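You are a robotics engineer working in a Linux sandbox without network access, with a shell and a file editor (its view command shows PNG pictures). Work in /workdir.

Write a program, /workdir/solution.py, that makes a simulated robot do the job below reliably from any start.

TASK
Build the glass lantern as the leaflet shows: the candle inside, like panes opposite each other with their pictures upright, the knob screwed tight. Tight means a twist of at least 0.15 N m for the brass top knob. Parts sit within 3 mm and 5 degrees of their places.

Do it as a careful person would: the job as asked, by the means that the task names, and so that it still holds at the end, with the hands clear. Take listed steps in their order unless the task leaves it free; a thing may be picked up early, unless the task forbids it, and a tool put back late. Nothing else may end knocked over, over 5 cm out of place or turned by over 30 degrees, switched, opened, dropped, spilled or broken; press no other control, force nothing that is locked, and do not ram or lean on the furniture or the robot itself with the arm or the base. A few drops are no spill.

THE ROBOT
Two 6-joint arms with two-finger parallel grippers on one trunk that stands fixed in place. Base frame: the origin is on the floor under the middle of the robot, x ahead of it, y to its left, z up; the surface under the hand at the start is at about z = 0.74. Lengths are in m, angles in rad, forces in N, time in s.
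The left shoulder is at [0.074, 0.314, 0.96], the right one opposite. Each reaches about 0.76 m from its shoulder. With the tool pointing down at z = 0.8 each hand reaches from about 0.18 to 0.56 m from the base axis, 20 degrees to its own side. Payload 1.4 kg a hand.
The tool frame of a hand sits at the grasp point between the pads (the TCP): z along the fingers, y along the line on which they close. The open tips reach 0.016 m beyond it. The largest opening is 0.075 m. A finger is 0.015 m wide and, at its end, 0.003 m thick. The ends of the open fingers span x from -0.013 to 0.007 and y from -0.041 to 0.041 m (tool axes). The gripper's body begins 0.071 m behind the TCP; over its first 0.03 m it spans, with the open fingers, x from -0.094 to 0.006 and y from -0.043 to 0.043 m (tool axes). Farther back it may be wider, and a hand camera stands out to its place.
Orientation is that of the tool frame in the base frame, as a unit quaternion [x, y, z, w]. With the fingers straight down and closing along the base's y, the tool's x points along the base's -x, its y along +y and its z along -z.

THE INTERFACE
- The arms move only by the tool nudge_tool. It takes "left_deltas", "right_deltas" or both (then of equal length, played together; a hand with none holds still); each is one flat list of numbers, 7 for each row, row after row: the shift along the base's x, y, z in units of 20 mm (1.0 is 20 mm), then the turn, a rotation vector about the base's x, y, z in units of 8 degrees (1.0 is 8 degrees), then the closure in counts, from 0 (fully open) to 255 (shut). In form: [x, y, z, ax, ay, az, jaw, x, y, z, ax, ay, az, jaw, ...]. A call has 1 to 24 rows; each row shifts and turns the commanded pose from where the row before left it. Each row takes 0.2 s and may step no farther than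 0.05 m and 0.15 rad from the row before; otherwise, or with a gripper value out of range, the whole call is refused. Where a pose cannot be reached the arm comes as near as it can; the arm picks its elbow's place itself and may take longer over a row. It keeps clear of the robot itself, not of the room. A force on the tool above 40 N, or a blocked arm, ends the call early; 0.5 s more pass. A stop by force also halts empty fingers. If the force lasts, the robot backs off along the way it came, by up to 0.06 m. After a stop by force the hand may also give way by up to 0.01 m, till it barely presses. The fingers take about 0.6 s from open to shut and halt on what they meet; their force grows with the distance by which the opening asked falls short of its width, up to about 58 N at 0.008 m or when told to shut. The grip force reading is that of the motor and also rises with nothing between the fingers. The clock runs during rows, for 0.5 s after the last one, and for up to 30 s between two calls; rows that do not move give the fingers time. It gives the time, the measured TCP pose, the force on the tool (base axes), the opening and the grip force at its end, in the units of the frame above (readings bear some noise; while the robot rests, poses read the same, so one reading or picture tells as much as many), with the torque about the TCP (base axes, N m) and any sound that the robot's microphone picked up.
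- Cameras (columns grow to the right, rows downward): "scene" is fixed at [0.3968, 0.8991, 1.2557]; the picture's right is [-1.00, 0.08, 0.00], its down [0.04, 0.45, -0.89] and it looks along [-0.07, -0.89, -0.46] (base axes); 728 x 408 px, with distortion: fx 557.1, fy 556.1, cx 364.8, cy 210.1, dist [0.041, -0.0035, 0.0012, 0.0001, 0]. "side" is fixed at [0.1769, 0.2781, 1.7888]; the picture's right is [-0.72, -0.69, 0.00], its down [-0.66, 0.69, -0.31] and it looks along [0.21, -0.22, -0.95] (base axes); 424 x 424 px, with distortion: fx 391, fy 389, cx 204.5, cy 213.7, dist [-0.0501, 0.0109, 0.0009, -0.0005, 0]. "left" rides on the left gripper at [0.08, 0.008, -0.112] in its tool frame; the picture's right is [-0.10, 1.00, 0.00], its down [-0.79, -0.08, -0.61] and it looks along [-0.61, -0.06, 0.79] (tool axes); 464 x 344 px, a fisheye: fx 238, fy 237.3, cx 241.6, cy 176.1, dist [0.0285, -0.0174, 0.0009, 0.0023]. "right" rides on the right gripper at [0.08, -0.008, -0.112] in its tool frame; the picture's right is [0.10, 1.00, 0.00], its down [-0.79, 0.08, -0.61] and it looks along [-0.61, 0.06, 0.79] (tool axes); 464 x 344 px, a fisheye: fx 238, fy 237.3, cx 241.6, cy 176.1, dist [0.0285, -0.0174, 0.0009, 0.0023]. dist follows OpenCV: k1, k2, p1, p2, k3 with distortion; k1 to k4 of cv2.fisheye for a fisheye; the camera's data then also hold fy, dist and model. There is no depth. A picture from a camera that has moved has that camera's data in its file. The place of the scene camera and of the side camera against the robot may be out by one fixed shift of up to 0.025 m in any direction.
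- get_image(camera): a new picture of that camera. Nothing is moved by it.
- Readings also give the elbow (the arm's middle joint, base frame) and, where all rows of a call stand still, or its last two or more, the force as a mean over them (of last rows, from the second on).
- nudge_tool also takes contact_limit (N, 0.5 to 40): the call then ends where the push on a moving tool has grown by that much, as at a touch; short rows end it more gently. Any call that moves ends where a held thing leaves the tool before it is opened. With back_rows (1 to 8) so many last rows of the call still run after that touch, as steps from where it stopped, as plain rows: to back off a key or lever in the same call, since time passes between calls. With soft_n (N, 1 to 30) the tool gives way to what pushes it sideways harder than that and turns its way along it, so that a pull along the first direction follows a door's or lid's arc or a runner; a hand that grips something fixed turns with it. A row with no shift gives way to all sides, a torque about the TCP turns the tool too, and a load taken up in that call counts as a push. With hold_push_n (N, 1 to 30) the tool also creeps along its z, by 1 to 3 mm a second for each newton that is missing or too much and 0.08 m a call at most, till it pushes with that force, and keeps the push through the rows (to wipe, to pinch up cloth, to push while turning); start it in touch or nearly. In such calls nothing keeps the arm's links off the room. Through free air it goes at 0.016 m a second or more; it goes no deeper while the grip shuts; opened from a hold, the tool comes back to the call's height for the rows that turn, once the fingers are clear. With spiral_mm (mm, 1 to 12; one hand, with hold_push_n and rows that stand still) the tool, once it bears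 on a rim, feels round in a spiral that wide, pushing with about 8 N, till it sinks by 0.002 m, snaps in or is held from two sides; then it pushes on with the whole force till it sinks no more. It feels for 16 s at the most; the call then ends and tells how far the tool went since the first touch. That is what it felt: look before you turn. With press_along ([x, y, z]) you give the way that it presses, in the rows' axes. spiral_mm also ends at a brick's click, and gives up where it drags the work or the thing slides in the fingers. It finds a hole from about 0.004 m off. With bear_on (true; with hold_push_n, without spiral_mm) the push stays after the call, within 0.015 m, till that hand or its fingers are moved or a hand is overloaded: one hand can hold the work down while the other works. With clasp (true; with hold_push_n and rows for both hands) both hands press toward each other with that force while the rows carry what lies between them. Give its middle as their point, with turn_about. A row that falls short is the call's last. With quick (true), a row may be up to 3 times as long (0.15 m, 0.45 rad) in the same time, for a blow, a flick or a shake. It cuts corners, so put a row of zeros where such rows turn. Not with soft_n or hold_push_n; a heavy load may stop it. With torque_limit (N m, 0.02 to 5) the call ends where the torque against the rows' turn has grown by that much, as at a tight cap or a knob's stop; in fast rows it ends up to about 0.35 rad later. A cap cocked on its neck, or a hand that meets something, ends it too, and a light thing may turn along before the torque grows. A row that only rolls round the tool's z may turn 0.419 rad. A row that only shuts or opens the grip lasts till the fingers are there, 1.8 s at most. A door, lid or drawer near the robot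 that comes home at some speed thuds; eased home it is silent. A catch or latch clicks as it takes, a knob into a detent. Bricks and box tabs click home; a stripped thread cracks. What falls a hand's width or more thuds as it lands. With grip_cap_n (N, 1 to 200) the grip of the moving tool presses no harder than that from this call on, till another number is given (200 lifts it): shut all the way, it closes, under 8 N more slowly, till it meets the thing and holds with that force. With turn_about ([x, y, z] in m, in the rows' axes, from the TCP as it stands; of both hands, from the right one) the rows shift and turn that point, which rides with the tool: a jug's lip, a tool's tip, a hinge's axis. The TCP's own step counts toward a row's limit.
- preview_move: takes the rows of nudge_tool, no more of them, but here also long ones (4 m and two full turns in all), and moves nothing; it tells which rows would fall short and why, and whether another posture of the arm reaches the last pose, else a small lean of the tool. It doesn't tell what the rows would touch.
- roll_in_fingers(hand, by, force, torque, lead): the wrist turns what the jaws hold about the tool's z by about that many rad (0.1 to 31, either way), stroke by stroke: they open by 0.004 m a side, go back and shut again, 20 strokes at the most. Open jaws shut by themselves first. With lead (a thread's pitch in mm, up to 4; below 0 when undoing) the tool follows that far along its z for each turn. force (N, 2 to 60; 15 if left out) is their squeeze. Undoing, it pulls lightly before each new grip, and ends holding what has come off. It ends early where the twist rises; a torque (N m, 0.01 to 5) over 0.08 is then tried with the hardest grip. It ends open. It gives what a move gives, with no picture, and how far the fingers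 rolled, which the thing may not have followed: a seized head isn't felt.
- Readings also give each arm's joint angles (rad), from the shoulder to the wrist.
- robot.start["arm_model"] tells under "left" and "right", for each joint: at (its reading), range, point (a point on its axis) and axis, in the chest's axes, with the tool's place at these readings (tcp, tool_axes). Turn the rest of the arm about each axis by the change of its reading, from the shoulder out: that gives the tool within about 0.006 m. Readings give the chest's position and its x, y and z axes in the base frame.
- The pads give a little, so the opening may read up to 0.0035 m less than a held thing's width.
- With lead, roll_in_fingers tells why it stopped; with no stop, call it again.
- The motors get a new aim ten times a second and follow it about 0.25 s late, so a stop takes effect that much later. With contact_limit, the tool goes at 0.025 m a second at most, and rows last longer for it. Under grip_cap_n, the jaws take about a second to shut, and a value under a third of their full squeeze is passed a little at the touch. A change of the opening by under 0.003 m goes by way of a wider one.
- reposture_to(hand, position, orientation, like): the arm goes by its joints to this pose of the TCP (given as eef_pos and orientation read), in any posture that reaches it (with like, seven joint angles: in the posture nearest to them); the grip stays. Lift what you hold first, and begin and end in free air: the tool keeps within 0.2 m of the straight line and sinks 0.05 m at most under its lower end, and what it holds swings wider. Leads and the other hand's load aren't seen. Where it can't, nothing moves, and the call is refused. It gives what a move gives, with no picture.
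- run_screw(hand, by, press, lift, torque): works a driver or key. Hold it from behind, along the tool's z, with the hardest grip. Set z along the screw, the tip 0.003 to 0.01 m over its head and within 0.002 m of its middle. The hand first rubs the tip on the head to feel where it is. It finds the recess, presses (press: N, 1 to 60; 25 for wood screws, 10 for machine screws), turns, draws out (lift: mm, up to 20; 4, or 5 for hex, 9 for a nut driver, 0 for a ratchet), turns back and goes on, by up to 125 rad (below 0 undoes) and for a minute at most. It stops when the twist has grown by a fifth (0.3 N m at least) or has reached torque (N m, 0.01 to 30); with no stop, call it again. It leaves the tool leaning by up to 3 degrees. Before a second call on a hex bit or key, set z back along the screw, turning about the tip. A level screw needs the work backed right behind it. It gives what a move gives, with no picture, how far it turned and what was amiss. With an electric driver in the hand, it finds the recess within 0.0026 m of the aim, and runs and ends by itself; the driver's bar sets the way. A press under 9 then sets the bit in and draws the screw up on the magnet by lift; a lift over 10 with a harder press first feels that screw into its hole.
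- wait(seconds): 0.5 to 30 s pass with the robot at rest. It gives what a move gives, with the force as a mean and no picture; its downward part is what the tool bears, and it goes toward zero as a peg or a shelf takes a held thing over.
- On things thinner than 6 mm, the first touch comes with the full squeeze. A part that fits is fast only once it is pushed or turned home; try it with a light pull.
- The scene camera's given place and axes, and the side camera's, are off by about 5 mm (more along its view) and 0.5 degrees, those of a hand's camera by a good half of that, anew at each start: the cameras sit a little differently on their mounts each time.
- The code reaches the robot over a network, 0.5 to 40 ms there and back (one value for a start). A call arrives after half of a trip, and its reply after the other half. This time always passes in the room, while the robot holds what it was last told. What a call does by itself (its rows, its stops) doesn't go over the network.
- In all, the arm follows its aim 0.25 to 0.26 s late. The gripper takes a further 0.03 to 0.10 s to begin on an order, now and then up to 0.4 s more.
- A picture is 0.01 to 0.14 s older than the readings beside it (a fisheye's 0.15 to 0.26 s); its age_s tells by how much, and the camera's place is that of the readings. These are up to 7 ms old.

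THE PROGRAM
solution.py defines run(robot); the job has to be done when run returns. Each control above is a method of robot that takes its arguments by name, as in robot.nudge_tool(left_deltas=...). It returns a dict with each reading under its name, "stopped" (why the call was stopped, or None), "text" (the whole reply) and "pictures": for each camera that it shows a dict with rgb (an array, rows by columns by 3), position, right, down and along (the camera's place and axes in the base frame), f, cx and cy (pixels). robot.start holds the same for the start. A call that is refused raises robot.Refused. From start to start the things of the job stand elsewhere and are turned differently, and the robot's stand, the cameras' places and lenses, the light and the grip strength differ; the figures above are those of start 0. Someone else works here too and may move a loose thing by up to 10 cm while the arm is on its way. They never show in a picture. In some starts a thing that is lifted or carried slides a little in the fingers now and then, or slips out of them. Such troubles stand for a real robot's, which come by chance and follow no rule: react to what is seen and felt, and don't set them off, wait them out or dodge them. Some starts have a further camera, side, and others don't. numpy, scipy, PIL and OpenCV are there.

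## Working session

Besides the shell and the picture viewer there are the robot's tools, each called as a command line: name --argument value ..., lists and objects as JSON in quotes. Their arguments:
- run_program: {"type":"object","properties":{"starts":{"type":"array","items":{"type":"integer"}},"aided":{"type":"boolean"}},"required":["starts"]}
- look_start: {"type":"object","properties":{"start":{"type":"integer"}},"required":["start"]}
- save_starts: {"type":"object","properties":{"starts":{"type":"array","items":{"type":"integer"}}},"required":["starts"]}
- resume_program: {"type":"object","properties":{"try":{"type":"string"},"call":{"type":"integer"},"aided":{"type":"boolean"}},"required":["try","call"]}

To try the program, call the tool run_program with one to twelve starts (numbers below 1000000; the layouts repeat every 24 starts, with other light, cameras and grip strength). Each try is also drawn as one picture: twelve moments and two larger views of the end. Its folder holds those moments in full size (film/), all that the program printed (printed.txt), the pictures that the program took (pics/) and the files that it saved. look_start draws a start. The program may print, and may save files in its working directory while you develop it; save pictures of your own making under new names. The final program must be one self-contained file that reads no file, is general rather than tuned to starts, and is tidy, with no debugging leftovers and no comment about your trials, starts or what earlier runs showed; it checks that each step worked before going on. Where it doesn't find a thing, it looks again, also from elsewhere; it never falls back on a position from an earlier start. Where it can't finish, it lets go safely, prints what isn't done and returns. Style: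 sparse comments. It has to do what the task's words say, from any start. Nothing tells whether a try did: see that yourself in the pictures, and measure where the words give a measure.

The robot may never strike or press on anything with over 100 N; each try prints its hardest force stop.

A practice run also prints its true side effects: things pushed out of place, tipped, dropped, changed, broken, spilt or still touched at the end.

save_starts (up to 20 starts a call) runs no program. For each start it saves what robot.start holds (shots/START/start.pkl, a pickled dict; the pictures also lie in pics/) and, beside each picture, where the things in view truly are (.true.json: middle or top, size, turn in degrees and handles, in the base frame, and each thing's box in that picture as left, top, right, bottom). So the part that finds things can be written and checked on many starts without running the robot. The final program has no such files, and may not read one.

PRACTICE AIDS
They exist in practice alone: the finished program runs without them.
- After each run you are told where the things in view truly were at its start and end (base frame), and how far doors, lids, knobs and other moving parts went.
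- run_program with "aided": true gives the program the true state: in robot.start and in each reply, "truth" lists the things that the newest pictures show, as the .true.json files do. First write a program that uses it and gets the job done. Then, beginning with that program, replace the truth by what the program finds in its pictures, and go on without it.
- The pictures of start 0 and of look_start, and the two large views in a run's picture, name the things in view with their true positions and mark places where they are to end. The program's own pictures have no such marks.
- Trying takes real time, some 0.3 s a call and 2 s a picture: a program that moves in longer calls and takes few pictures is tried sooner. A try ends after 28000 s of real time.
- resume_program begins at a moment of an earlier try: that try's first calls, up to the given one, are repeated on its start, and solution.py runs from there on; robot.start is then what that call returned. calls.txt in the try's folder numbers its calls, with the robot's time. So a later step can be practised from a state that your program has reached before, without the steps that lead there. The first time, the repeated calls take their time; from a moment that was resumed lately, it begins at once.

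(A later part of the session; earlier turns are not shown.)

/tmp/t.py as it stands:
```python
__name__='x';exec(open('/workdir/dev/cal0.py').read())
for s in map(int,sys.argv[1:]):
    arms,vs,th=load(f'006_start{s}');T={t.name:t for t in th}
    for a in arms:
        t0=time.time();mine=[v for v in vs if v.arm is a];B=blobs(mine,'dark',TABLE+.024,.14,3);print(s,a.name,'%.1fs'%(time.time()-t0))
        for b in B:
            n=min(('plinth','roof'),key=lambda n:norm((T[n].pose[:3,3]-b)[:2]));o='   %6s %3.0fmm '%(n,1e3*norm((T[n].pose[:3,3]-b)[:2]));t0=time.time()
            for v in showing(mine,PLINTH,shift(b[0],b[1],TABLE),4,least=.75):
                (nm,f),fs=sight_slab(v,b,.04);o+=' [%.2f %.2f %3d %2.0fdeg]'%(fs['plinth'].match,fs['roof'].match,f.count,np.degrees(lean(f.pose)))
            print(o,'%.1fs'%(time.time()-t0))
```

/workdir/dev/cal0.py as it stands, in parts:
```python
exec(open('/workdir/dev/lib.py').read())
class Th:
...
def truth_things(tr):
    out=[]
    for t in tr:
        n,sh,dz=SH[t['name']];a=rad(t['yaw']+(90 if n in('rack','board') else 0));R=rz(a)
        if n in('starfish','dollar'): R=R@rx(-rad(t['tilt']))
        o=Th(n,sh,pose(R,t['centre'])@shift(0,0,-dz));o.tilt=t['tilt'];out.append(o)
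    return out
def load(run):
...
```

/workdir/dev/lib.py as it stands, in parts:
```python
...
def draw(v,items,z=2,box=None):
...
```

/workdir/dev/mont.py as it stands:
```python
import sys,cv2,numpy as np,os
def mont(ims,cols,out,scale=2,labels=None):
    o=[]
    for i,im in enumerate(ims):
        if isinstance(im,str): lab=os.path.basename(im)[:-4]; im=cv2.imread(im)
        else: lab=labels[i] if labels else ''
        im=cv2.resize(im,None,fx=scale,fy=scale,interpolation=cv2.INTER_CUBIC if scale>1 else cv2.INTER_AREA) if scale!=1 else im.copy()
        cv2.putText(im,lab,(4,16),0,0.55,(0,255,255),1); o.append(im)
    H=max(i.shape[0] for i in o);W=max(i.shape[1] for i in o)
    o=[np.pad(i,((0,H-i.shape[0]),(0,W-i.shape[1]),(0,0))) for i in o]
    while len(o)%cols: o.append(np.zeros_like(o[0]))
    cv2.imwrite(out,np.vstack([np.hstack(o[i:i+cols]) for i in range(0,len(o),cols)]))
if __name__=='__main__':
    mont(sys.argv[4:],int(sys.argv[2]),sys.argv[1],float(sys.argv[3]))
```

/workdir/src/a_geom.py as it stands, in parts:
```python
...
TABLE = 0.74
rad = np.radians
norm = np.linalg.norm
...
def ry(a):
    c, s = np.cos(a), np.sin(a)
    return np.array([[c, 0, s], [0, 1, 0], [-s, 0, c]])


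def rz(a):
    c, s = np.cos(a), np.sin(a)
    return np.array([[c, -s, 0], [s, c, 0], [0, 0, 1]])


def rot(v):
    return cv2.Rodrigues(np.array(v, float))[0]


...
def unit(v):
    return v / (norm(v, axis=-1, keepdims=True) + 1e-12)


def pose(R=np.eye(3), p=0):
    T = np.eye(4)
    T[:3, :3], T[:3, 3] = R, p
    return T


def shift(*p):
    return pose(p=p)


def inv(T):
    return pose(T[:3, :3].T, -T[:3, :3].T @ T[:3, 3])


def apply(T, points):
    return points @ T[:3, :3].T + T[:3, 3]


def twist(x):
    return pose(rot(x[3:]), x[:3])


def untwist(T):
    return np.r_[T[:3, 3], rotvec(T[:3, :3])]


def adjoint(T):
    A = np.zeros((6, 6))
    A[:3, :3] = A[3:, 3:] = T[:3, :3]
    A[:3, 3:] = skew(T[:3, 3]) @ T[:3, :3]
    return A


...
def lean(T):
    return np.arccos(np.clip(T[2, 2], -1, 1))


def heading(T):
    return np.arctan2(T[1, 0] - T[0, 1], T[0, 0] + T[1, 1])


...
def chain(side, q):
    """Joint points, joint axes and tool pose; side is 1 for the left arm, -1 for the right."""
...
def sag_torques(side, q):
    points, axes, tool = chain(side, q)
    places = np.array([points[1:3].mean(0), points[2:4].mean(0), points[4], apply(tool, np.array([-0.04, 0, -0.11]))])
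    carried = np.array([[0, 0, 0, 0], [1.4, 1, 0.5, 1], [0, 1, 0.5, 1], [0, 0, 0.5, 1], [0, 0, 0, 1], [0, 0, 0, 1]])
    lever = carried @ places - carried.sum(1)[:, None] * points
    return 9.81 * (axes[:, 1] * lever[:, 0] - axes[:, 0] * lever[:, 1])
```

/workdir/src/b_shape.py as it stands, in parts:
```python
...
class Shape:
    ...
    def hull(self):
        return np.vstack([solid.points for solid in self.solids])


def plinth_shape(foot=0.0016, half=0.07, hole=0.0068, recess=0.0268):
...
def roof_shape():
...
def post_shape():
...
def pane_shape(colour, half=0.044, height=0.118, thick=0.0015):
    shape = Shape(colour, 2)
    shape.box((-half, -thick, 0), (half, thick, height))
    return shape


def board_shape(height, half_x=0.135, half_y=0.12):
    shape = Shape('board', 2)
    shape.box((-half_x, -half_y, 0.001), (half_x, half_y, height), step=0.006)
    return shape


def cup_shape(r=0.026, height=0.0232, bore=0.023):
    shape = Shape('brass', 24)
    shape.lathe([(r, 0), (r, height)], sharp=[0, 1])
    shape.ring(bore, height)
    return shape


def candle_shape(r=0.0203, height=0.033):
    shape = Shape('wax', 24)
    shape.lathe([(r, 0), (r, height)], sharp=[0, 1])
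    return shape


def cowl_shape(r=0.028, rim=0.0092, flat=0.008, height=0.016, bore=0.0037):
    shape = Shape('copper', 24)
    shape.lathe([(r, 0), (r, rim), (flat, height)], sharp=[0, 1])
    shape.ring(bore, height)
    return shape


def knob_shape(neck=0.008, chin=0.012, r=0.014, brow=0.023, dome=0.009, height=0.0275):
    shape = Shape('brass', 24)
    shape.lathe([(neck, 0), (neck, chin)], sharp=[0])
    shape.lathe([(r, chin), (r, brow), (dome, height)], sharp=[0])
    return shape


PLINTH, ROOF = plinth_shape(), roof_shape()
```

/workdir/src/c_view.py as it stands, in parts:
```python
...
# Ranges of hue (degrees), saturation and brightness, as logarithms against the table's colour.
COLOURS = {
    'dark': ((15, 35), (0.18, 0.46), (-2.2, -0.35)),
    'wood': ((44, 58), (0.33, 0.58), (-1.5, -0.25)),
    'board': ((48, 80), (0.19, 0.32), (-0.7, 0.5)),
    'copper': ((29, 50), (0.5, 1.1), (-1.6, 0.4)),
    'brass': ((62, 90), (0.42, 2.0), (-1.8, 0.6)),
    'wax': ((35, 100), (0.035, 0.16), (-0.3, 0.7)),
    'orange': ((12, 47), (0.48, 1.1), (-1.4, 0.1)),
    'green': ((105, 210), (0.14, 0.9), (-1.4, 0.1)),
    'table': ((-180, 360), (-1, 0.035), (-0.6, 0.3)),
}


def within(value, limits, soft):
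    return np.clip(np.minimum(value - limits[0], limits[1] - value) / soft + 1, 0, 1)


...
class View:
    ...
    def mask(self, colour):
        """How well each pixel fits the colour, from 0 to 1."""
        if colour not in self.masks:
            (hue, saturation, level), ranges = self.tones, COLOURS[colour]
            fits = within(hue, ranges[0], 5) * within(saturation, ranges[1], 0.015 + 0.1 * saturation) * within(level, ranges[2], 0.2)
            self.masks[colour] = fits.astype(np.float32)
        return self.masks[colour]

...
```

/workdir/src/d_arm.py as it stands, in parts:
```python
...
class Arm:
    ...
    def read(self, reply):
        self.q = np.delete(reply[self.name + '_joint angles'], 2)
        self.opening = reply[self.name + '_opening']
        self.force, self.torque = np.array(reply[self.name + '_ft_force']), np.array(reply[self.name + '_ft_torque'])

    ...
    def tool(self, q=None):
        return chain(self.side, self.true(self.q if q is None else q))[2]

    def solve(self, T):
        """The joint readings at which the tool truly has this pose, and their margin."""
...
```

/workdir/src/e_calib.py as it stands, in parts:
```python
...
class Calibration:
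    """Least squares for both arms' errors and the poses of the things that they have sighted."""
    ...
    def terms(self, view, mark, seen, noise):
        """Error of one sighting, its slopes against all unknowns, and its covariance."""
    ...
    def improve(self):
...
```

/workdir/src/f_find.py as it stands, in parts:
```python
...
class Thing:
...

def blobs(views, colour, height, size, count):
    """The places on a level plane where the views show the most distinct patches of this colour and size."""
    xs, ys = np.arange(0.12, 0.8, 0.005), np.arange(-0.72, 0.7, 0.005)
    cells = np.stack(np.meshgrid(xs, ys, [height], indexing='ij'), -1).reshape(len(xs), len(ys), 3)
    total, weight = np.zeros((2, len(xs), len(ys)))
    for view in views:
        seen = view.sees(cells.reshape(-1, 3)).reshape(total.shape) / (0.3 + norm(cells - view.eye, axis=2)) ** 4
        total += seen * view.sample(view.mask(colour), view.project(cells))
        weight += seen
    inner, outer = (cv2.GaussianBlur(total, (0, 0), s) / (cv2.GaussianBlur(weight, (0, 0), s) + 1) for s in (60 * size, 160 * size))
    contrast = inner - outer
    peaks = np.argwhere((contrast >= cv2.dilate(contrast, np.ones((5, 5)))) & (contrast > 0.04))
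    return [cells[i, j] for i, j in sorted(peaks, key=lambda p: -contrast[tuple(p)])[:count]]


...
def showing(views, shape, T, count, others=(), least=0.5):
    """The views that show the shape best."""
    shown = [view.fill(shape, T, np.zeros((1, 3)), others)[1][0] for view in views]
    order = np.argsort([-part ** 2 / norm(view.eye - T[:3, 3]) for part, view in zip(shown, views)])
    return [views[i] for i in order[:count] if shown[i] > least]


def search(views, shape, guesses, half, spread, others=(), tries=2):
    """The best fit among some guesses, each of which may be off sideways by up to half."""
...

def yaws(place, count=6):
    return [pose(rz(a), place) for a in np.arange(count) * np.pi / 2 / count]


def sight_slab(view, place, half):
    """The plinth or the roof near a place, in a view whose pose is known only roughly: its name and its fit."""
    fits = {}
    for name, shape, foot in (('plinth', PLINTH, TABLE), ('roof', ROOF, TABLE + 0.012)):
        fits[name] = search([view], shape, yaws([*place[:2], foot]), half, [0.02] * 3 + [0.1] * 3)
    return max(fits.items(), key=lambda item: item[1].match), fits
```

View /workdir/v/m.png

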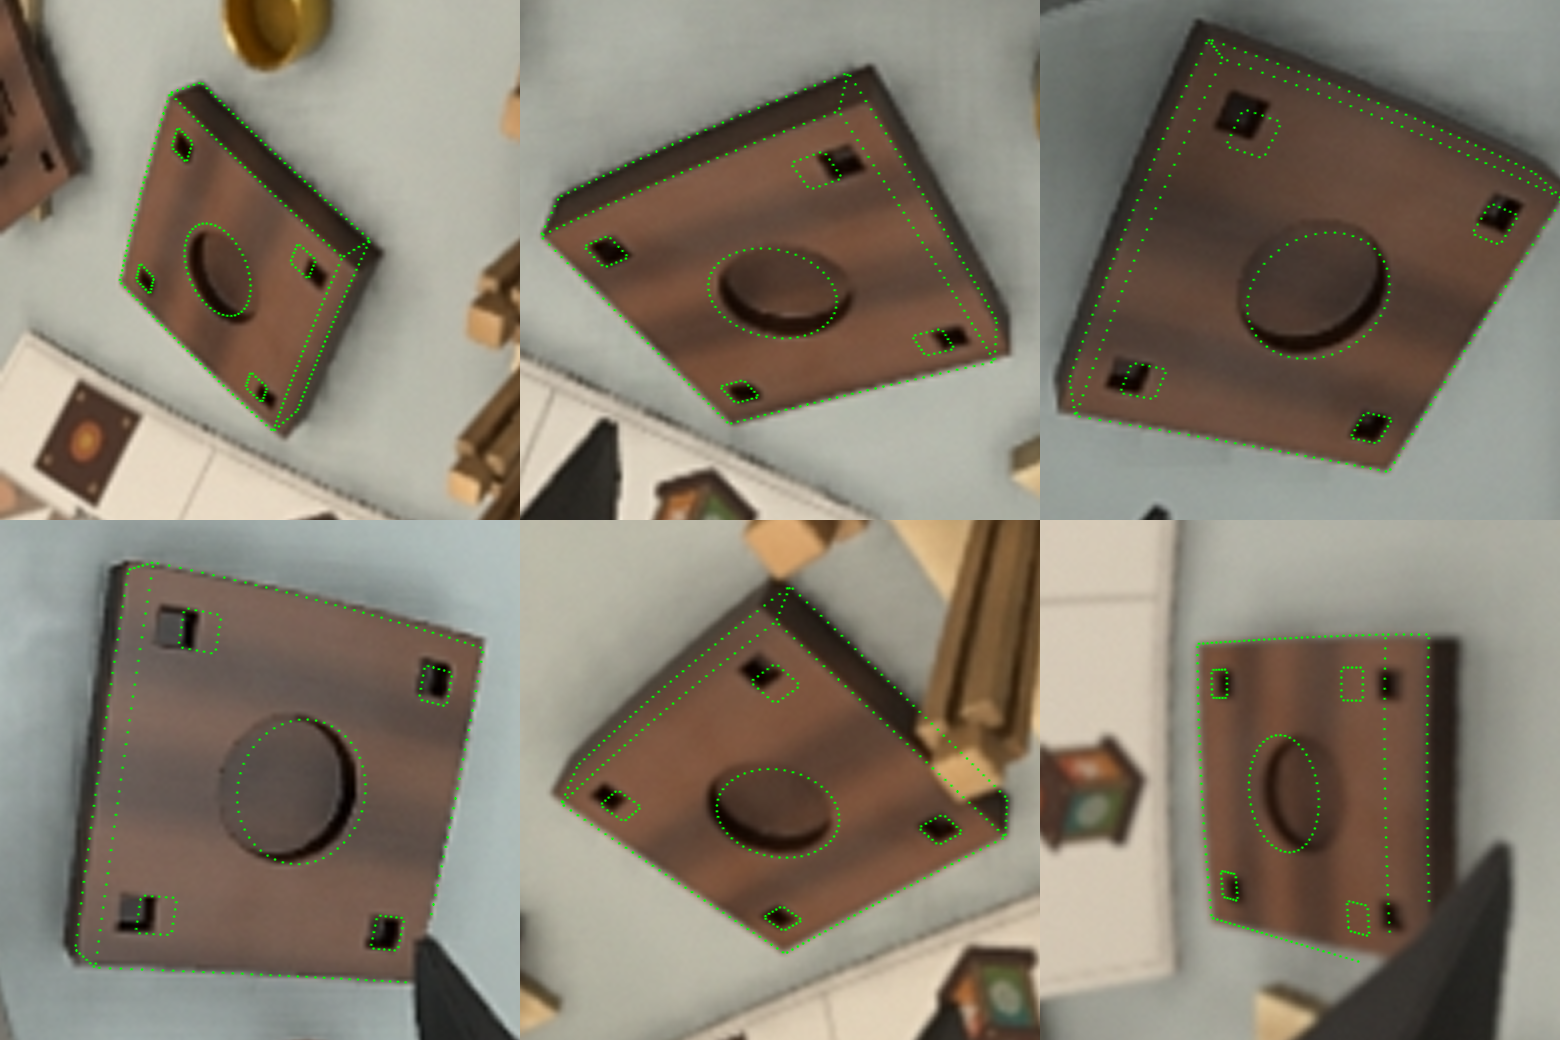

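```bash
cd /workdir; sed -i "s/    'dark': ((15, 35), (0.18, 0.46), (-2.2, -0.35)),/    'dark': ((-10, 37), (0.09, 0.46), (-2.6, -0.45)),/" src/c_view.py; python /tmp/t.py 24 25 27 28 31 | grep -v '[0-9][0-9][0-9]mm'
```

```text
24 left 0.3s
   plinth   4mm  [0.95 0.52 315  2deg] [0.93 0.55 315  2deg] [0.88 0.55 356  3deg] [0.93 0.43 307  1deg] 0.8s
     roof  13mm  [0.58 0.87 403  2deg] [0.53 0.83 441  2deg] [0.56 0.62 458  3deg] 0.6s
24 right 0.2s
   plinth  20mm  [0.91 0.50 356  0deg] [0.93 0.56 315  1deg] [0.90 0.57 341  1deg] 0.6s
     roof  12mm  [0.55 0.64 406  3deg] [0.60 0.70 423  3deg] [0.58 0.67 394  5deg] 0.6s
25 left 0.2s
   plinth   4mm  [0.88 0.48 351  1deg] [0.95 0.47 293  2deg] 0.4s
     roof  23mm  [0.58 0.78 447  1deg] [0.51 0.78 456  1deg] [0.56 0.86 396  1deg] 0.6s
25 right 0.2s
   plinth  19mm  [0.90 0.45 356  3deg] [0.93 0.50 305  4deg] 0.4s
     roof  20mm  [0.51 0.64 434  5deg] [0.56 0.82 451  3deg] [0.55 0.67 358  5deg] 0.6s
27 left 0.3s
   plinth   9mm  [0.96 0.49 299  1deg] [0.93 0.46 307  2deg] [0.91 0.58 356  3deg] 0.6s
     roof  19mm  [0.60 0.70 444  2deg] [0.63 0.85 454  0deg] [0.57 0.64 392  3deg] 0.6s
27 right 0.3s
   plinth  19mm  [0.81 0.50 330  4deg] [0.94 0.47 228  4deg] 0.4s
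     roof  16mm  [0.60 0.69 405  1deg] [0.62 0.65 455  2deg] [0.57 0.66 377  1deg] 0.6s
28 left 0.3s
   plinth  25mm  [0.86 0.56 356  4deg] [0.93 0.57 315  6deg] [0.90 0.55 304  5deg] [0.97 0.49 295  6deg] 0.8s
     roof  27mm  [0.59 0.86 454  4deg] [0.64 0.88 425  6deg] [0.56 0.84 462  4deg] [0.63 0.89 373  3deg] 0.8s
28 right 0.2s
   plinth   8mm  [0.91 0.49 315  2deg] [0.93 0.49 315  2deg] 0.4s
     roof  13mm  [0.59 0.68 425 10deg] [0.61 0.69 399  9deg] [0.62 0.67 453  7deg] 0.6s
31 left 0.3s
   plinth  38mm  [0.86 0.45 356  5deg] [0.85 0.49 337  5deg] [0.92 0.55 356  5deg] [0.94 0.48 278  5deg] 0.8s
     roof  69mm  [0.59 0.81 460  5deg] [0.56 0.69 380  9deg] [0.55 0.63 451  9deg] 0.6s
31 right 0.2s
   plinth  37mm  [0.95 0.46 315  5deg] [0.94 0.42 351  5deg] [0.96 0.46 305  5deg] [0.96 0.45 282  5deg] 0.7s
     roof  15mm  [0.51 0.66 390  4deg] [0.52 0.61 389  8deg] 0.4s
```

```bash
cd /workdir; cat > /tmp/t2.py <<'E'
__name__='x';exec(open('/workdir/dev/cal0.py').read())
ims=[]
for s,k,j in((24,0,2),(24,1,0),(25,1,0),(27,1,1),(28,1,0),(31,1,0)):
    arms,vs,th=load(f'006_start{s}');T={t.name:t for t in th};a=arms[k]
    mine=[v for v in vs if v.arm is a];B=blobs(mine,'dark',TABLE+.024,.14,3);b=min(B,key=lambda b:norm(b-T['roof'].pose[:3,3]))
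    v=showing(mine,PLINTH,shift(b[0],b[1],TABLE),4,least=.75)[j];f=sight_slab(v,b,.04)[1]['roof']
    ims.append(draw(v,[(ROOF,f.pose)],4,520))
mont(ims,3,'/workdir/v/m.png',1)
E
python /tmp/t2.py
```

```text
(no output)
```

View /workdir/v/m.png

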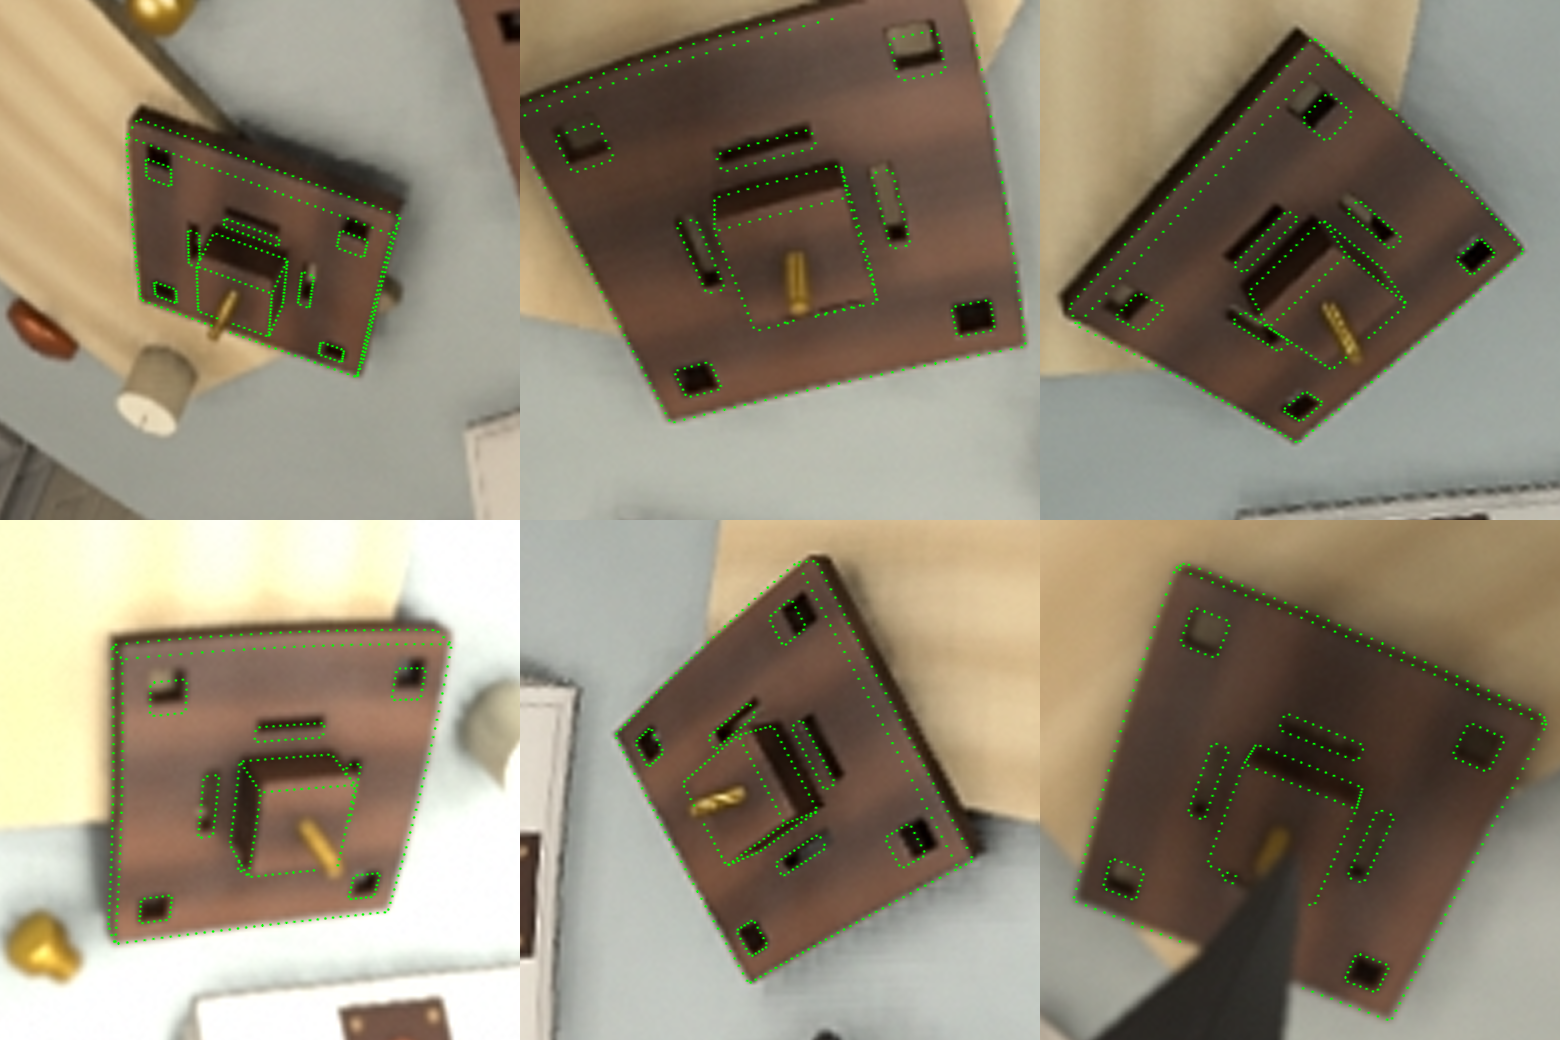

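```bash
cd /workdir; python - <<'E'
s=open('src/c_view.py').read()
a=s.index("COLOURS = {");b=s.index("def within")
s=s[:a]+'''COLOURS = {
    'dark': [((-10, 37), (0.09, 0.5), (-2.6, -0.45)), ((-10, 55), (0.09, 0.7), (-2.6, -1.2))],
    'wood': [((44, 58), (0.33, 0.58), (-1.5, -0.25)), ((42, 58), (0.33, 0.7), (-2.0, -0.9))],
    'board': [((48, 80), (0.19, 0.32), (-0.7, 0.5))],
    'copper': [((29, 50), (0.5, 1.1), (-1.6, 0.4))],
    'brass': [((62, 90), (0.42, 2.0), (-1.8, 0.6))],
    'wax': [((35, 100), (0.035, 0.16), (-0.3, 0.7))],
    'orange': [((12, 47), (0.48, 1.1), (-1.4, 0.1))],
    'green': [((105, 210), (0.14, 0.9), (-1.4, 0.1))],
    'table': [((-180, 360), (-1, 0.035), (-0.6, 0.3))],
}


'''+s[b:]
a=s.index("            (hue, saturation, level), ranges");b=s.index("        return self.masks[colour]")
s=s[:a]+'''            hue, saturation, level = self.tones
            fits = [within(hue, a, 5) * within(saturation, b, 0.015 + 0.1 * saturation) * within(level, c, 0.2) for a, b, c in COLOURS[colour]]
            self.masks[colour] = np.max(fits, 0).astype(np.float32)
'''+s[b:]
open('src/c_view.py','w').write(s)
E
python /tmp/t.py 24 25 27 28 31 | grep -v '[0-9][0-9][0-9]mm' | grep roof
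```

```text
     roof   9mm  [0.59 0.89 403  2deg] [0.55 0.85 441  2deg] [0.56 0.84 457  2deg] 0.7s
     roof  17mm  [0.66 0.93 425  2deg] [0.64 0.85 402  1deg] [0.60 0.86 410  2deg] 0.6s
     roof  23mm  [0.60 0.81 447  1deg] [0.50 0.79 456  1deg] [0.58 0.88 396  1deg] 0.6s
     roof  20mm  [0.57 0.86 461  3deg] [0.57 0.87 451  3deg] [0.59 0.82 357  4deg] 0.6s
     roof  19mm  [0.67 0.88 443  1deg] [0.63 0.85 454  0deg] [0.54 0.85 396  1deg] 0.6s
     roof  16mm  [0.63 0.93 405  4deg] [0.63 0.65 455  2deg] [0.64 0.85 380  4deg] 0.6s
     roof  27mm  [0.59 0.86 454  4deg] [0.64 0.89 425  6deg] [0.56 0.85 461  4deg] [0.63 0.89 373  3deg] 0.9s
     roof  13mm  [0.64 0.91 424  7deg] [0.62 0.91 404  6deg] [0.62 0.89 453  6deg] 0.7s
     roof  71mm  [0.60 0.83 460  5deg] [0.55 0.78 458  5deg] [0.59 0.86 385  5deg] 0.6s
     roof  15mm  [0.57 0.74 391  4deg] [0.45 0.76 391  6deg] 0.4s
```

```bash
cd /workdir; python - <<'E'
s=open('src/b_shape.py').read()
s=s.replace("PLINTH, ROOF = plinth_shape(), roof_shape()\n",'''PLINTH, ROOF, POST, RACK, BOARD = plinth_shape(), roof_shape(), post_shape(), board_shape(0.018), board_shape(0.012)
CUP, CANDLE, COWL, KNOB = cup_shape(), candle_shape(), cowl_shape(), knob_shape()
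PANES = {colour: pane_shape(colour) for colour in ('orange', 'green')}
''')
open('src/b_shape.py','w').write(s)
s=open('src/f_find.py').read()
s=s[:s.index("def yaws")]
s=s.replace("def blobs(views, colour, height, size, count):","def blobs(views, colour, height, size, count, depth=(0.15, 0.75)):").replace("np.arange(0.12, 0.8, 0.005)","np.arange(*depth, 0.005)")
s+='''def guesses(shape, place):
    """The ways in which a part may rest at a place: on the table, on a board, across its edge or on its side."""
    x, y = place[:2]
    if shape.folds == 4:
        return [pose(rz(a), [x, y, TABLE + 0.012 * (shape is ROOF)]) for a in np.arange(6) * np.pi / 12]
    radius, height = shape.hull[:, 0].max(), shape.hull[:, 2].max()
    found = [shift(x, y, TABLE), shift(x, y, TABLE + 0.012)]
    found += [pose(rz(a) @ ry(0.3), [x, y, TABLE + 0.3 * radius]) for a in np.arange(6) * np.pi / 3]
    if height > radius:
        found += [pose(rz(a) @ ry(np.pi / 2), [x, y, TABLE + radius]) @ shift(0, 0, -height / 2) for a in np.arange(12) * np.pi / 6]
    return found


def sight_slab(view, shape, place, half):
    """The plinth or the roof near a place, in a view whose pose is known only roughly."""
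    return search([view], shape, guesses(shape, place), half, [0.02] * 3 + [0.1] * 3)


def find_part(views, shape, others, depth):
    """The best fit of a part anywhere on the table, or None."""
    size, fits = np.ptp(shape.hull[:, 0]), []
    for place in blobs(views, shape.colour, TABLE + 0.02, size, 4, depth):
        near = showing(views, shape, shift(*place[:2], TABLE + 0.006), 4, others)
        if near:
            fits.append(search(near, shape, guesses(shape, place), 0.01 + 0.05 * size, [0.005] * 3 + [0.1] * 3, others, tries=4))
    return max(fits, key=lambda fit: fit.score, default=None)


def find_boards(views):
    """The rack on the left and the plain board on the right."""
    found = []
    for shape, place in zip((RACK, BOARD), sorted(blobs(views, 'board', TABLE + 0.015, 0.25, 2), key=lambda p: -p[1])):
        T = shift(*place[:2], TABLE)
        near = showing(views, shape, T, 5, least=0.3)
        found.append(search(near, shape, [T @ pose(rz(a)) for a in rad([-6, 0, 6])], 0.06, [0.01, 0.01, 0.002, 0.003, 0.003, 0.05]))
    return found
'''
open('src/f_find.py','w').write(s)
E
cat > dev/find1.py <<'E'
__name__='x';exec(open('/workdir/dev/cal0.py').read())
def prep(s):
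    arms,vs,th=load(f'006_start{s}');cal=Calibration(arms);P={'plinth':Thing('plinth',PLINTH),'roof':Thing('roof',ROOF)};S=[]
    for a in arms:
        mine=[v for v in vs if v.arm is a]
        for b in blobs(mine,'dark',TABLE+.024,.14,3):
            for v in showing(mine,PLINTH,shift(b[0],b[1],TABLE),5,least=.7):
                t,f=max(((t,sight_slab(v,t.shape,b,.04)) for t in P.values()),key=lambda x:x[1].match)
                if f.match>.75: S.append((t.name!='plinth',-f.match,v,t,f))
    for _,_,v,t,f in sorted(S,key=lambda x:x[:2]): cal.add(v,t,f)
    for _ in range(3): cal.improve()
    for v in vs: v.place()
    for t in P.values(): t.pose=cal.marks[t.mark][0]
    return arms,vs,th,cal,P
def cmp(f,t,off):
    c=np.array([0,0,t.shape.hull[:,2].max()/2]);d=(apply(f.pose,c)-apply(t.pose,c)-off)*1e3
    return '%s(%.0f %.0f %.0f t%.0f/%.0f m%.2f f%.2f)'%(t.name,*d,np.degrees(lean(f.pose)),t.tilt,f.match,f.fill)
def test(s):
    t0=time.time();arms,vs,th,cal,P=prep(s);T={t.name:t for t in th};off=(P['plinth'].pose-T['plinth'].pose)[:3,3];t1=time.time()
    R,B=find_boards(vs);o=[cmp(R,T['rack'],off),'yaw%.1f'%np.degrees(heading(R.pose)-heading(T['rack'].pose)),cmp(B,T['board'],off)];x=R.pose[0,3]
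    for n,sh in(('cup',CUP),('candle',CANDLE),('cowl',COWL),('knob',KNOB)):
        f=find_part(vs,sh,list(P.values()),(x-.24,x+.24));o.append(cmp(f,T[n],off));P[n]=Thing(n,sh,f.pose)
    print(s,'n',len(cal.sightings),len(cal.marks),'off',(off*1e3).round(),*o,'%.0fs %.0fs'%(t1-t0,time.time()-t1),flush=True)
if 'find1' in sys.argv[0]:
    for s in map(int,sys.argv[1:]): test(s)
E
export OMP_NUM_THREADS=1 OPENBLAS_NUM_THREADS=1; python dev/find1.py 24 25 26 27 28 29 > /tmp/a.txt 2>&1 & python dev/find1.py 30 31 32 33 34 35 > /tmp/b.txt 2>&1; wait; cat /tmp/a.txt /tmp/b.txt
```

```text
24 n 13 2 off [-4.  2. -0.] rack(-3 -1 2 t0/0 m0.65 f0.52) yaw0.6 board(3 -0 4 t0/0 m0.54 f0.70) cup(3 1 0 t28/0 m0.45 f0.93) candle(4 -1 5 t13/0 m0.42 f0.58) cowl(4 0 5 t13/15 m0.58 f0.74) knob(0 -0 6 t11/0 m0.74 f0.83) 5s 18s
25 n 11 2 off [ 8. -2. -0.] rack(-3 1 -1 t0/0 m0.53 f0.54) yaw0.5 board(2 1 1 t0/0 m0.46 f0.74) cup(1 -0 5 t20/0 m0.44 f0.90) candle(3 -2 -1 t18/20 m0.61 f0.52) cowl(-4 1 5 t19/13 m0.47 f0.81) knob(0 1 3 t15/0 m0.57 f0.86) 5s 17s
26 n 11 2 off [-9. -6. -0.] rack(3 1 0 t0/0 m0.61 f0.52) yaw-1.5 board(-2 -1 1 t0/0 m0.58 f0.68) cup(-0 1 2 t10/0 m0.46 f0.78) candle(-5 0 1 t4/0 m0.62 f0.90) cowl(-2 -3 -6 t3/0 m0.62 f0.83) knob(-4 -1 2 t10/0 m0.75 f0.84) 5s 20s
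27 n 10 2 off [ -8. -10.  -0.] rack(7 -2 -1 t0/0 m0.61 f0.56) yaw-1.7 board(-9 -2 1 t0/0 m0.58 f0.79) cup(-12 1 4 t4/0 m0.51 f0.85) candle(-6 -6 9 t98/0 m0.41 f0.62) cowl(-5 0 1 t3/0 m0.66 f0.80) knob(-10 -9 -1 t90/94 m0.59 f0.65) 6s 18s
28 n 14 2 off [ 14. -14.  -0.] rack(7 2 0 t0/0 m0.67 f0.63) yaw-1.8 board(-10 1 2 t0/0 m0.59 f0.84) cup(-1 5 3 t2/0 m0.57 f0.72) candle(-3 3 9 t12/0 m0.43 f0.65) cowl(-12 1 2 t3/0 m0.64 f0.87) knob(-9 1 1 t14/0 m0.73 f0.92) 6s 17s
29 n 11 2 off [-9.  2. -0.] rack(-7 2 0 t0/0 m0.61 f0.56) yaw0.6 board(2 2 -2 t0/0 m0.60 f0.62) cup(-2 4 -3 t4/0 m0.63 f0.90) candle(-2 1 3 t119/90 m0.51 f0.79) cowl(4 0 0 t8/0 m0.56 f0.82) knob(187 376 4 t88/0 m0.57 f0.82) 5s 19s
30 n 15 2 off [  1. -13.  -1.] rack(5 2 0 t0/0 m0.57 f0.49) yaw-1.9 board(-9 1 -0 t0/0 m0.56 f0.67) cup(0 4 4 t5/0 m0.51 f0.92) candle(-6 3 7 t4/0 m0.67 f0.78) cowl(-12 -1 -1 t15/17 m0.70 f0.81) knob(-11 -3 1 t12/0 m0.75 f0.68) 6s 18s
31 n 12 2 off [  0. -37.  -0.] rack(13 6 3 t0/0 m0.54 f0.45) yaw-4.0 board(-29 5 0 t0/0 m0.46 f0.67) cup(-15 18 2 t25/0 m0.37 f0.89) candle(-30 -5 -2 t23/0 m0.48 f0.64) cowl(-37 12 -0 t2/0 m0.56 f0.84) knob(-31 -14 -2 t73/0 m0.62 f0.77) 5s 17s
32 n 12 2 off [-14.  11.  -0.] rack(-7 1 4 t1/0 m0.56 f0.61) yaw0.5 board(5 -3 -0 t0/0 m0.59 f0.88) cup(-2 -2 2 t3/0 m0.51 f0.90) candle(1 -6 9 t30/0 m0.50 f0.79) cowl(8 -1 -1 t2/0 m0.74 f0.87) knob(4 -6 3 t9/0 m0.82 f0.78) 5s 18s
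33 n 12 2 off [-3. 15. -0.] rack(-13 -2 1 t0/0 m0.69 f0.58) yaw2.0 board(9 -3 1 t0/0 m0.73 f0.78) cup(2 -5 9 t27/0 m0.42 f0.85) candle(282 613 7 t19/0 m0.31 f0.52) cowl(15 3 -3 t19/19 m0.69 f0.86) knob(9 3 2 t7/0 m0.75 f0.83) 5s 17s
34 n 13 2 off [ -4. -11.  -0.] rack(6 2 1 t0/0 m0.61 f0.57) yaw-2.0 board(-9 0 0 t0/0 m0.58 f0.80) cup(-10 -1 0 t1/0 m0.60 f0.93) candle(-5 3 5 t3/0 m0.74 f0.88) cowl(-13 1 0 t24/24 m0.66 f0.90) knob(-11 -3 1 t13/0 m0.70 f0.81) 5s 16s
35 n 8 2 off [-0.  3. -0.] rack(-6 2 -1 t0/0 m0.60 f0.54) yaw0.6 board(6 2 -0 t0/0 m0.64 f0.61) cup(7 0 -1 t20/0 m0.48 f0.94) candle(9 1 7 t18/21 m0.71 f0.72) cowl(4 6 -1 t3/0 m0.77 f0.89) knob(10 7 -1 t10/0 m0.70 f0.85) 5s 19s
```

```bash
cd /workdir; cat > /tmp/t3.py <<'E'
exec(open('/workdir/dev/find1.py').read())
for s in (31,28,33,30):
    arms,vs,th,cal,P=prep(s);T={t.name:t for t in th}
    def rep(tag):
        E=[cal.terms(*y) for y in cal.sightings];chi=np.array([x@np.linalg.solve(c,x) for x,_,c in E])
        print(s,tag,'chi',chi.round(0),'sum %.0f'%chi.sum(),'prior %.1f'%sum(((a.errors/cal.SPREAD)**2).sum() for a in arms),'marksd',np.sqrt(np.diag(cal.cov))[36:42]*1e3)
        for a in arms: print('     ',np.degrees(a.errors[:6]),np.degrees(a.errors[6:12]),a.errors[12:15]*1e3,np.degrees(a.errors[15:]))
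    rep('free');print([(v.arm.name[0],m) for v,m,_,_ in cal.sightings])
    # pin the marks
    for it in range(6):
        for n in('plinth','roof'):
            W=cal.marks[P[n].mark][0];W[:2,3]=T[n].pose[:2,3]
        size=36+6*len(cal.marks);H=np.diag(np.r_[np.tile(cal.SPREAD,2)**-2,np.ones(size-36)]);b=-H@np.r_[arms[0].errors,arms[1].errors,np.zeros(size-36)]
        for k in range(len(cal.marks)):
            for j in range(5): H[36+6*k+j,36+6*k+j]+=1e9 if j<2 or k==0 else 0
        for y in cal.sightings:
            e,J,c=cal.terms(*y);w=np.linalg.inv(c);H+=J.T@w@J;b-=J.T@w@e
        st=np.linalg.solve(H,b)
        for a,p in zip(arms,st[:36].reshape(2,18)): a.errors=a.errors+p
        for m,p in zip(cal.marks,st[36:].reshape(-1,6)): m[0]=m[0]@twist(p)
    rep('pinned')
E
OMP_NUM_THREADS=1 python /tmp/t3.py
```

```text
31 free chi [4. 2. 1. 9. 2. 6. 3. 2. 1. 3. 1. 2.] sum 38 prior 15.5 marksd [1.16 2.19 0.98 1.74 1.74 3.58]
      [ 3.59 -0.05 -0.57 -4.14 -1.47 -2.2 ] [ 0.    0.02 -0.05 -0.18  0.71  0.16] [ 0.18 -0.15  0.04] [-0.14 -0.13  0.11]
      [-3.76  0.12  0.74  4.51  1.87  0.06] [ 0.   -0.06  0.01  0.39 -0.13  0.16] [ 0.01 -0.02  0.  ] [-0.06 -0.15  0.01]
[('r', 0), ('r', 0), ('r', 0), ('l', 0), ('l', 0), ('r', 0), ('l', 0), ('l', 0), ('l', 1), ('l', 1), ('l', 1), ('r', 1)]
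31 pinned chi [38. 16.  7. 24. 59. 68. 73. 25.  6. 14. 37. 18.] sum 386 prior 76.4 marksd [1.16 2.19 0.98 1.74 1.74 3.58]
      [ 0.47 -6.7   3.88 -6.29 -1.92 -1.98] [ 0.    0.21  0.43 -0.75  3.64  0.  ] [ 0.57 -0.67 -0.33] [-0.73 -0.25  0.4 ]
      [-0.31  5.66 -3.2   6.8   2.6   0.34] [ 0.   -0.17 -0.49  0.48 -1.8   0.37] [-0.27 -0.16  0.27] [-0.77 -0.1   0.09]
28 free chi [ 4.  2.  4.  4.  1. 12.  3.  5.  1. 15.  2.  4.  3.  1.] sum 60 prior 9.2 marksd [0.99 1.01 0.97 1.64 1.64 2.7 ]
      [ 0.8   0.32 -1.12 -3.46 -1.83  1.56] [ 0.    0.   -0.01  0.72  0.49  0.19] [ 0.25 -0.35 -0.04] [-0.01 -0.4   0.19]
      [-1.44  0.5  -1.19 -0.01  1.12 -1.74] [ 0.   -0.02  0.06  0.51  0.5   0.24] [ 0.03  0.26 -0.09] [-0.13 -0.17 -0.16]
[('r', 0), ('l', 0), ('l', 0), ('r', 0), ('l', 0), ('l', 0), ('r', 1), ('r', 1), ('l', 1), ('l', 1), ('r', 1), ('r', 1), ('l', 1), ('l', 1)]
28 pinned chi [  9.   7. 253.  16.  25.  88.  13.  15.  35.  87.   6.   6.  17.  17.] sum 593 prior 68.1 marksd [0.99 1.01 0.97 1.64 1.64 2.7 ]
      [ 0.05 -4.74  3.76 -5.13 -1.12  1.54] [ 0.    0.11  0.1   0.87  4.51 -0.08] [ 1.92  0.32 -0.3 ] [ 0.39 -0.07 -0.2 ]
      [ 0.75  0.73 -2.02  0.61  1.01 -1.23] [0.   0.01 0.08 0.11 0.72 0.13] [ 0.29 -0.04  0.03] [-0.17 -0.31  0.01]
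33 free chi [2. 7. 2. 5. 3. 6. 3. 2. 6. 5. 5. 0.] sum 46 prior 8.0 marksd [1.26 0.85 0.98 1.66 1.63 2.91]
      [-1.57  0.26 -0.86  2.99  2.39  2.08] [ 0.    0.03  0.05  0.47 -0.27  0.09] [ 0.08 -0.09  0.02] [ 0.05 -0.16  0.03]
      [ 2.22 -1.17 -1.   -1.98  0.15 -0.59] [0.   0.13 0.   0.35 0.12 0.12] [ 0.07 -0.09 -0.1 ] [-0.19 -0.37  0.04]
[('r', 0), ('r', 0), ('l', 0), ('l', 0), ('l', 0), ('l', 0), ('r', 0), ('l', 1), ('r', 1), ('r', 1), ('r', 1), ('l', 1)]
33 pinned chi [10.  7. 31. 17. 49. 17.  7.  8. 23.  9. 41.  7.] sum 225 prior 40.3 marksd [1.26 0.85 0.98 1.66 1.63 2.91]
      [-0.32  3.   -2.38  4.12  1.93  2.16] [ 0.   -0.02 -0.26  0.59 -3.22  0.12] [-0.02 -0.52  0.37] [-0.09 -0.46  0.27]
      [ 1.03 -2.86  1.45 -2.74  0.86 -0.57] [ 0.    0.12  0.01  0.65 -0.98  0.11] [ 0.81 -0.51 -0.03] [-0.6  -0.22  0.28]
30 free chi [ 6.  2.  6. 13. 11.  8.  6.  2.  1. 14.  4.  4.  6.  4.  3.] sum 92 prior 13.0 marksd [1.16 1.24 0.97 1.58 1.58 2.8 ]
      [ 0.74 -0.05 -2.47 -0.4  -1.08  0.41] [ 0.    0.04  0.26  0.43 -0.64  0.1 ] [-0.05 -0.21 -0.19] [-0.33  0.06  0.11]
      [-1.02 -0.47  0.05  1.98  1.28 -0.26] [ 0.    0.07 -0.07  0.45 -0.08  0.25] [ 0.2   0.2  -0.01] [ 0.5  -0.7  -0.12]
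[('l', 0), ('r', 0), ('l', 0), ('l', 0), ('r', 0), ('l', 0), ('r', 0), ('r', 0), ('l', 1), ('r', 1), ('l', 1), ('l', 1), ('r', 1), ('r', 1), ('r', 1)]
30 pinned chi [ 7.  6.  7. 32. 42. 28. 11.  5.  5. 11.  7.  8. 62.  8. 15.] sum 254 prior 27.6 marksd [1.16 1.24 0.97 1.58 1.58 2.8 ]
      [-0.22 -1.79 -1.51 -0.84 -0.69  0.68] [0.   0.1  0.41 0.38 0.83 0.12] [-0.01 -0.21 -0.41] [-0.17 -0.1   0.11]
      [-0.23  0.88 -1.43  2.32  0.83 -0.42] [ 0.    0.08 -0.18  0.78 -1.7   0.48] [-0.42  0.7   0.04] [ 0.74 -0.74 -0.4 ]
```

```bash
cd /workdir; cat > dev/sight.py <<'E'
exec(open('/workdir/dev/find1.py').read())
out={}
for run in sys.argv[2:]:
    arms,vs,th=load(run);S=[]
    for v in vs:
        tt={t.name:t for t in (truth_things(v.truth) if v.truth else [])}
        for n,sh in(('plinth',PLINTH),('roof',ROOF)):
            if n not in tt or tt[n].tilt: continue
            T=tt[n].pose
            if not showing([v],sh,T,1,least=.75) or norm(v.eye-T[:3,3])>.5: continue
            f=search([v],sh,[T],.04,[.02]*3+[.1]*3)
            if f.match>.78: S.append(dict(side=v.arm.side,q=v.q,mount=v.arm.mount,seen=inv(v.pose)@f.pose,info=f.info,T=T,name=n))
    out[run]=S;print(run,len(S),flush=True)
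pickle.dump(out,open(sys.argv[1],'wb'))
E
export OMP_NUM_THREADS=1; python dev/sight.py dev/s1.pkl 006_start{24..33} > /tmp/a.txt 2>&1 & python dev/sight.py dev/s2.pkl 006_start{34,35} 004_start{14,23,11,9} > /tmp/b.txt 2>&1; wait; cat /tmp/a.txt /tmp/b.txt | tr '\n' ' '
cat > dev/model.py <<'E'
exec(open('/workdir/dev/lib.py').read())
D={**pickle.load(open('/workdir/dev/s1.pkl','rb')),**pickle.load(open('/workdir/dev/s2.pkl','rb'))}
def cols(s,e):
    side,q=s['side'],s['q'];pts,ax,tool=chain(side,q+e[:6]+e[6:12]*sag_torques(side,q));jn=np.c_[np.cross(pts,ax),ax].T
    R1=rz(-side*q[0]);P=R1@ry(q[1]+q[2]+q[3]-np.pi)
    tr=lambda M:np.vstack([M,np.zeros((3,M.shape[1]))])
    tool2=pose(p=e[18:21]+R1@e[24:27]+P@e[27:30]+unit(pts[2]-pts[1])*e[30]+unit(pts[3]-pts[2])*e[31])@tool
    J=np.c_[jn,jn*sag_torques(side,q),adjoint(tool),tr(np.eye(3)),np.zeros((6,3)),tr(R1),tr(P),tr(np.c_[unit(pts[2]-pts[1]),unit(pts[3]-pts[2])]),adjoint(tool)[:,3:]*0]
    J[:,21:24]=adjoint(pose(p=tool[:3,3]))[:,3:]
    tool2=pose(rot(e[21:24])@tool2[:3,:3],tool2[:3,3])
    return tool2@twist(e[12:18])@s['mount']@s['seen'],J[:,:32],jn
base=np.r_[Calibration.SPREAD,np.full(14,1e-6)]
def fit(S,sp):
    e=np.zeros(32);names=sorted({s['name'] for s in S});m=np.zeros(6*len(names));sm=np.tile([4e-4,4e-4,4e-4,1e-3,1e-3,.005],len(names))
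    for it in range(5):
        H=np.diag(np.r_[sp,sm]**-2.);b=-H@np.r_[e,m];chi=0;ld=0
        for s in S:
            k=names.index(s['name']);W=s['T']@twist(m[6*k:6*k+6]);M,J,jn=cols(s,e);B=adjoint(inv(W));r=untwist(inv(W)@M);J=np.c_[B@J,np.zeros((6,len(m)))];J[:,32+6*k:38+6*k]=-np.eye(6)
            C=np.linalg.inv(s['info']+1e-2*np.eye(6))+.0015**2*B@jn@jn.T@B.T;w=np.linalg.inv(C);c=r@w@r;w=w/(1+c/60*(it>1));chi+=60*np.log(1+c/60);H+=J.T@w@J;b-=J.T@w@r
        x=np.linalg.solve(H,b);e=e+x[:32];m=m+x[32:]
    return chi+((e/sp)**2).sum()+((m/sm)**2).sum(),np.linalg.slogdet(H)[1]+2*np.log(np.r_[sp,sm]).sum(),e
def ev(name,show=False,**ch):
    sp=base.copy()
    for k,v in ch.items():
        a,b=map(int,k[1:].split('_'));sp[a:b]=v
    R=[(run,sd,len(S),*fit(S,sp)) for run in D for sd in(1,-1) for S in [[s for s in D[run] if s['side']==sd]] if len(S)>3]
    print('%-28s n %d chi %.0f evidence %.0f'%(name,sum(r[2] for r in R),sum(r[3] for r in R),sum(r[3]+r[4] for r in R)),flush=True)
    return R,sp
if 'model' in sys.argv[0]:
    ev('base');ev('base shift',p18_21=.015);ev('J1 frame shift',p24_27=.015);ev('pitch frame shift',p27_30=.015);ev('tool shift',p12_15=.015);ev('lengths',p30_32=.01);ev('tool rot',p15_18=.06);ev('world rot at tcp',p21_24=.06)
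E
python dev/model.py
```

```text
Traceback (most recent call last):   File "/workdir/dev/sight.py", line 6, in <module>     tt={t.name:t for t in (truth_things(v.truth) if v.truth else [])}                            ~~~~~~~~~~~~^^^^^^^^^   File "<string>", line 10, in truth_things KeyError: 'leaflet' Traceback (most recent call last):   File "/workdir/dev/sight.py", line 6, in <module>     tt={t.name:t for t in (truth_things(v.truth) if v.truth else [])}                            ~~~~~~~~~~~~^^^^^^^^^   File "<string>", line 10, in truth_things KeyError: 'leaflet' Traceback (most recent call last):
  File "/workdir/dev/model.py", line 2, in <module>
    D={**pickle.load(open('/workdir/dev/s1.pkl','rb')),**pickle.load(open('/workdir/dev/s2.pkl','rb'))}
                     ~~~~^^^^^^^^^^^^^^^^^^^^^^^^^^^^
FileNotFoundError: [Errno 2] No such file or directory: '/workdir/dev/s1.pkl'
```

```bash
cd /workdir; python - <<'E'
import pickle
for s in range(24,36):
    L=pickle.load(open(f'runs/006_start{s}/log.pkl','rb'));d={}
    for n,k,r in L:
        for t in r.get('truth',[]): d[t['name']]=t
    print(s,d['pane board']['centre'],[(k,v['centre'],v['size'],v['yaw'],v['tilt']) for k,v in d.items() if not any(w in k for w in('pane','post','lantern','brass','candle','cowl','board'))])
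E
sed -i "s/    for t in tr:$/    for t in [t for t in tr if t['name'] in SH]:/" dev/cal0.py
export OMP_NUM_THREADS=1; python dev/sight.py dev/s1.pkl 006_start{24..33} > /tmp/a.txt 2>&1 & python dev/sight.py dev/s2.pkl 006_start{34,35} 004_start{14,23,11,9} > /tmp/b.txt 2>&1; wait; cat /tmp/a.txt /tmp/b.txt | tr '\n' ' '; python dev/model.py
```

```text
24 [0.446, 0.38, 0.749] [('leaflet', [0.78, 0.05, 0.873], [0.42, 0.193, 0.265], -88.0, 0)]
25 [0.498, 0.27, 0.749] [('leaflet', [0.819, -0.008, 0.873], [0.42, 0.193, 0.265], -85.0, 0)]
26 [0.492, 0.364, 0.749] [('leaflet', [0.794, 0.063, 0.873], [0.42, 0.193, 0.265], -90.0, 0)]
27 [0.448, 0.32, 0.749] [('leaflet', [0.779, 0.01, 0.873], [0.42, 0.193, 0.265], -87.0, 0)]
28 [0.393, 0.443, 0.749] [('leaflet', [0.74, 0.109, 0.873], [0.42, 0.193, 0.265], -96.0, 0)]
29 [0.498, 0.42, 0.749] [('leaflet', [0.803, 0.13, 0.873], [0.42, 0.193, 0.265], -91.0, 0)]
30 [0.494, 0.39, 0.749] [('leaflet', [0.785, 0.085, 0.873], [0.42, 0.193, 0.265], -91.0, 0)]
31 [0.446, 0.22, 0.749] [('leaflet', [0.76, -0.092, 0.873], [0.42, 0.193, 0.265], -88.0, 0)]
32 [0.395, 0.429, 0.749] [('leaflet', [0.726, 0.144, 0.873], [0.42, 0.193, 0.265], -94.0, 0)]
33 [0.398, 0.42, 0.749] [('leaflet', [0.704, 0.116, 0.873], [0.42, 0.193, 0.265], -97.0, 0)]
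34 [0.448, 0.37, 0.749] [('leaflet', [0.736, 0.087, 0.873], [0.42, 0.193, 0.265], -93.0, 0)]
35 [0.446, 0.345, 0.749] [('leaflet', [0.78, 0.013, 0.873], [0.42, 0.193, 0.265], -98.0, 0)]
006_start24 12 006_start25 7 006_start26 11 006_start27 6 006_start28 5 006_start29 8 006_start30 10 006_start31 8 006_start32 5 006_start33 9 006_start34 5 006_start35 6 004_start14 25 004_start23 13 004_start11 23 004_start9 22 base                         n 146 chi 1885 evidence 3066
base shift                   n 146 chi 771 evidence 2208
J1 frame shift               n 146 chi 1295 evidence 2675
pitch frame shift            n 146 chi 1317 evidence 2720
tool shift                   n 146 chi 1490 evidence 2982
lengths                      n 146 chi 1624 evidence 2927
tool rot                     n 146 chi 1730 evidence 3137
world rot at tcp             n 146 chi 1323 evidence 2784
```

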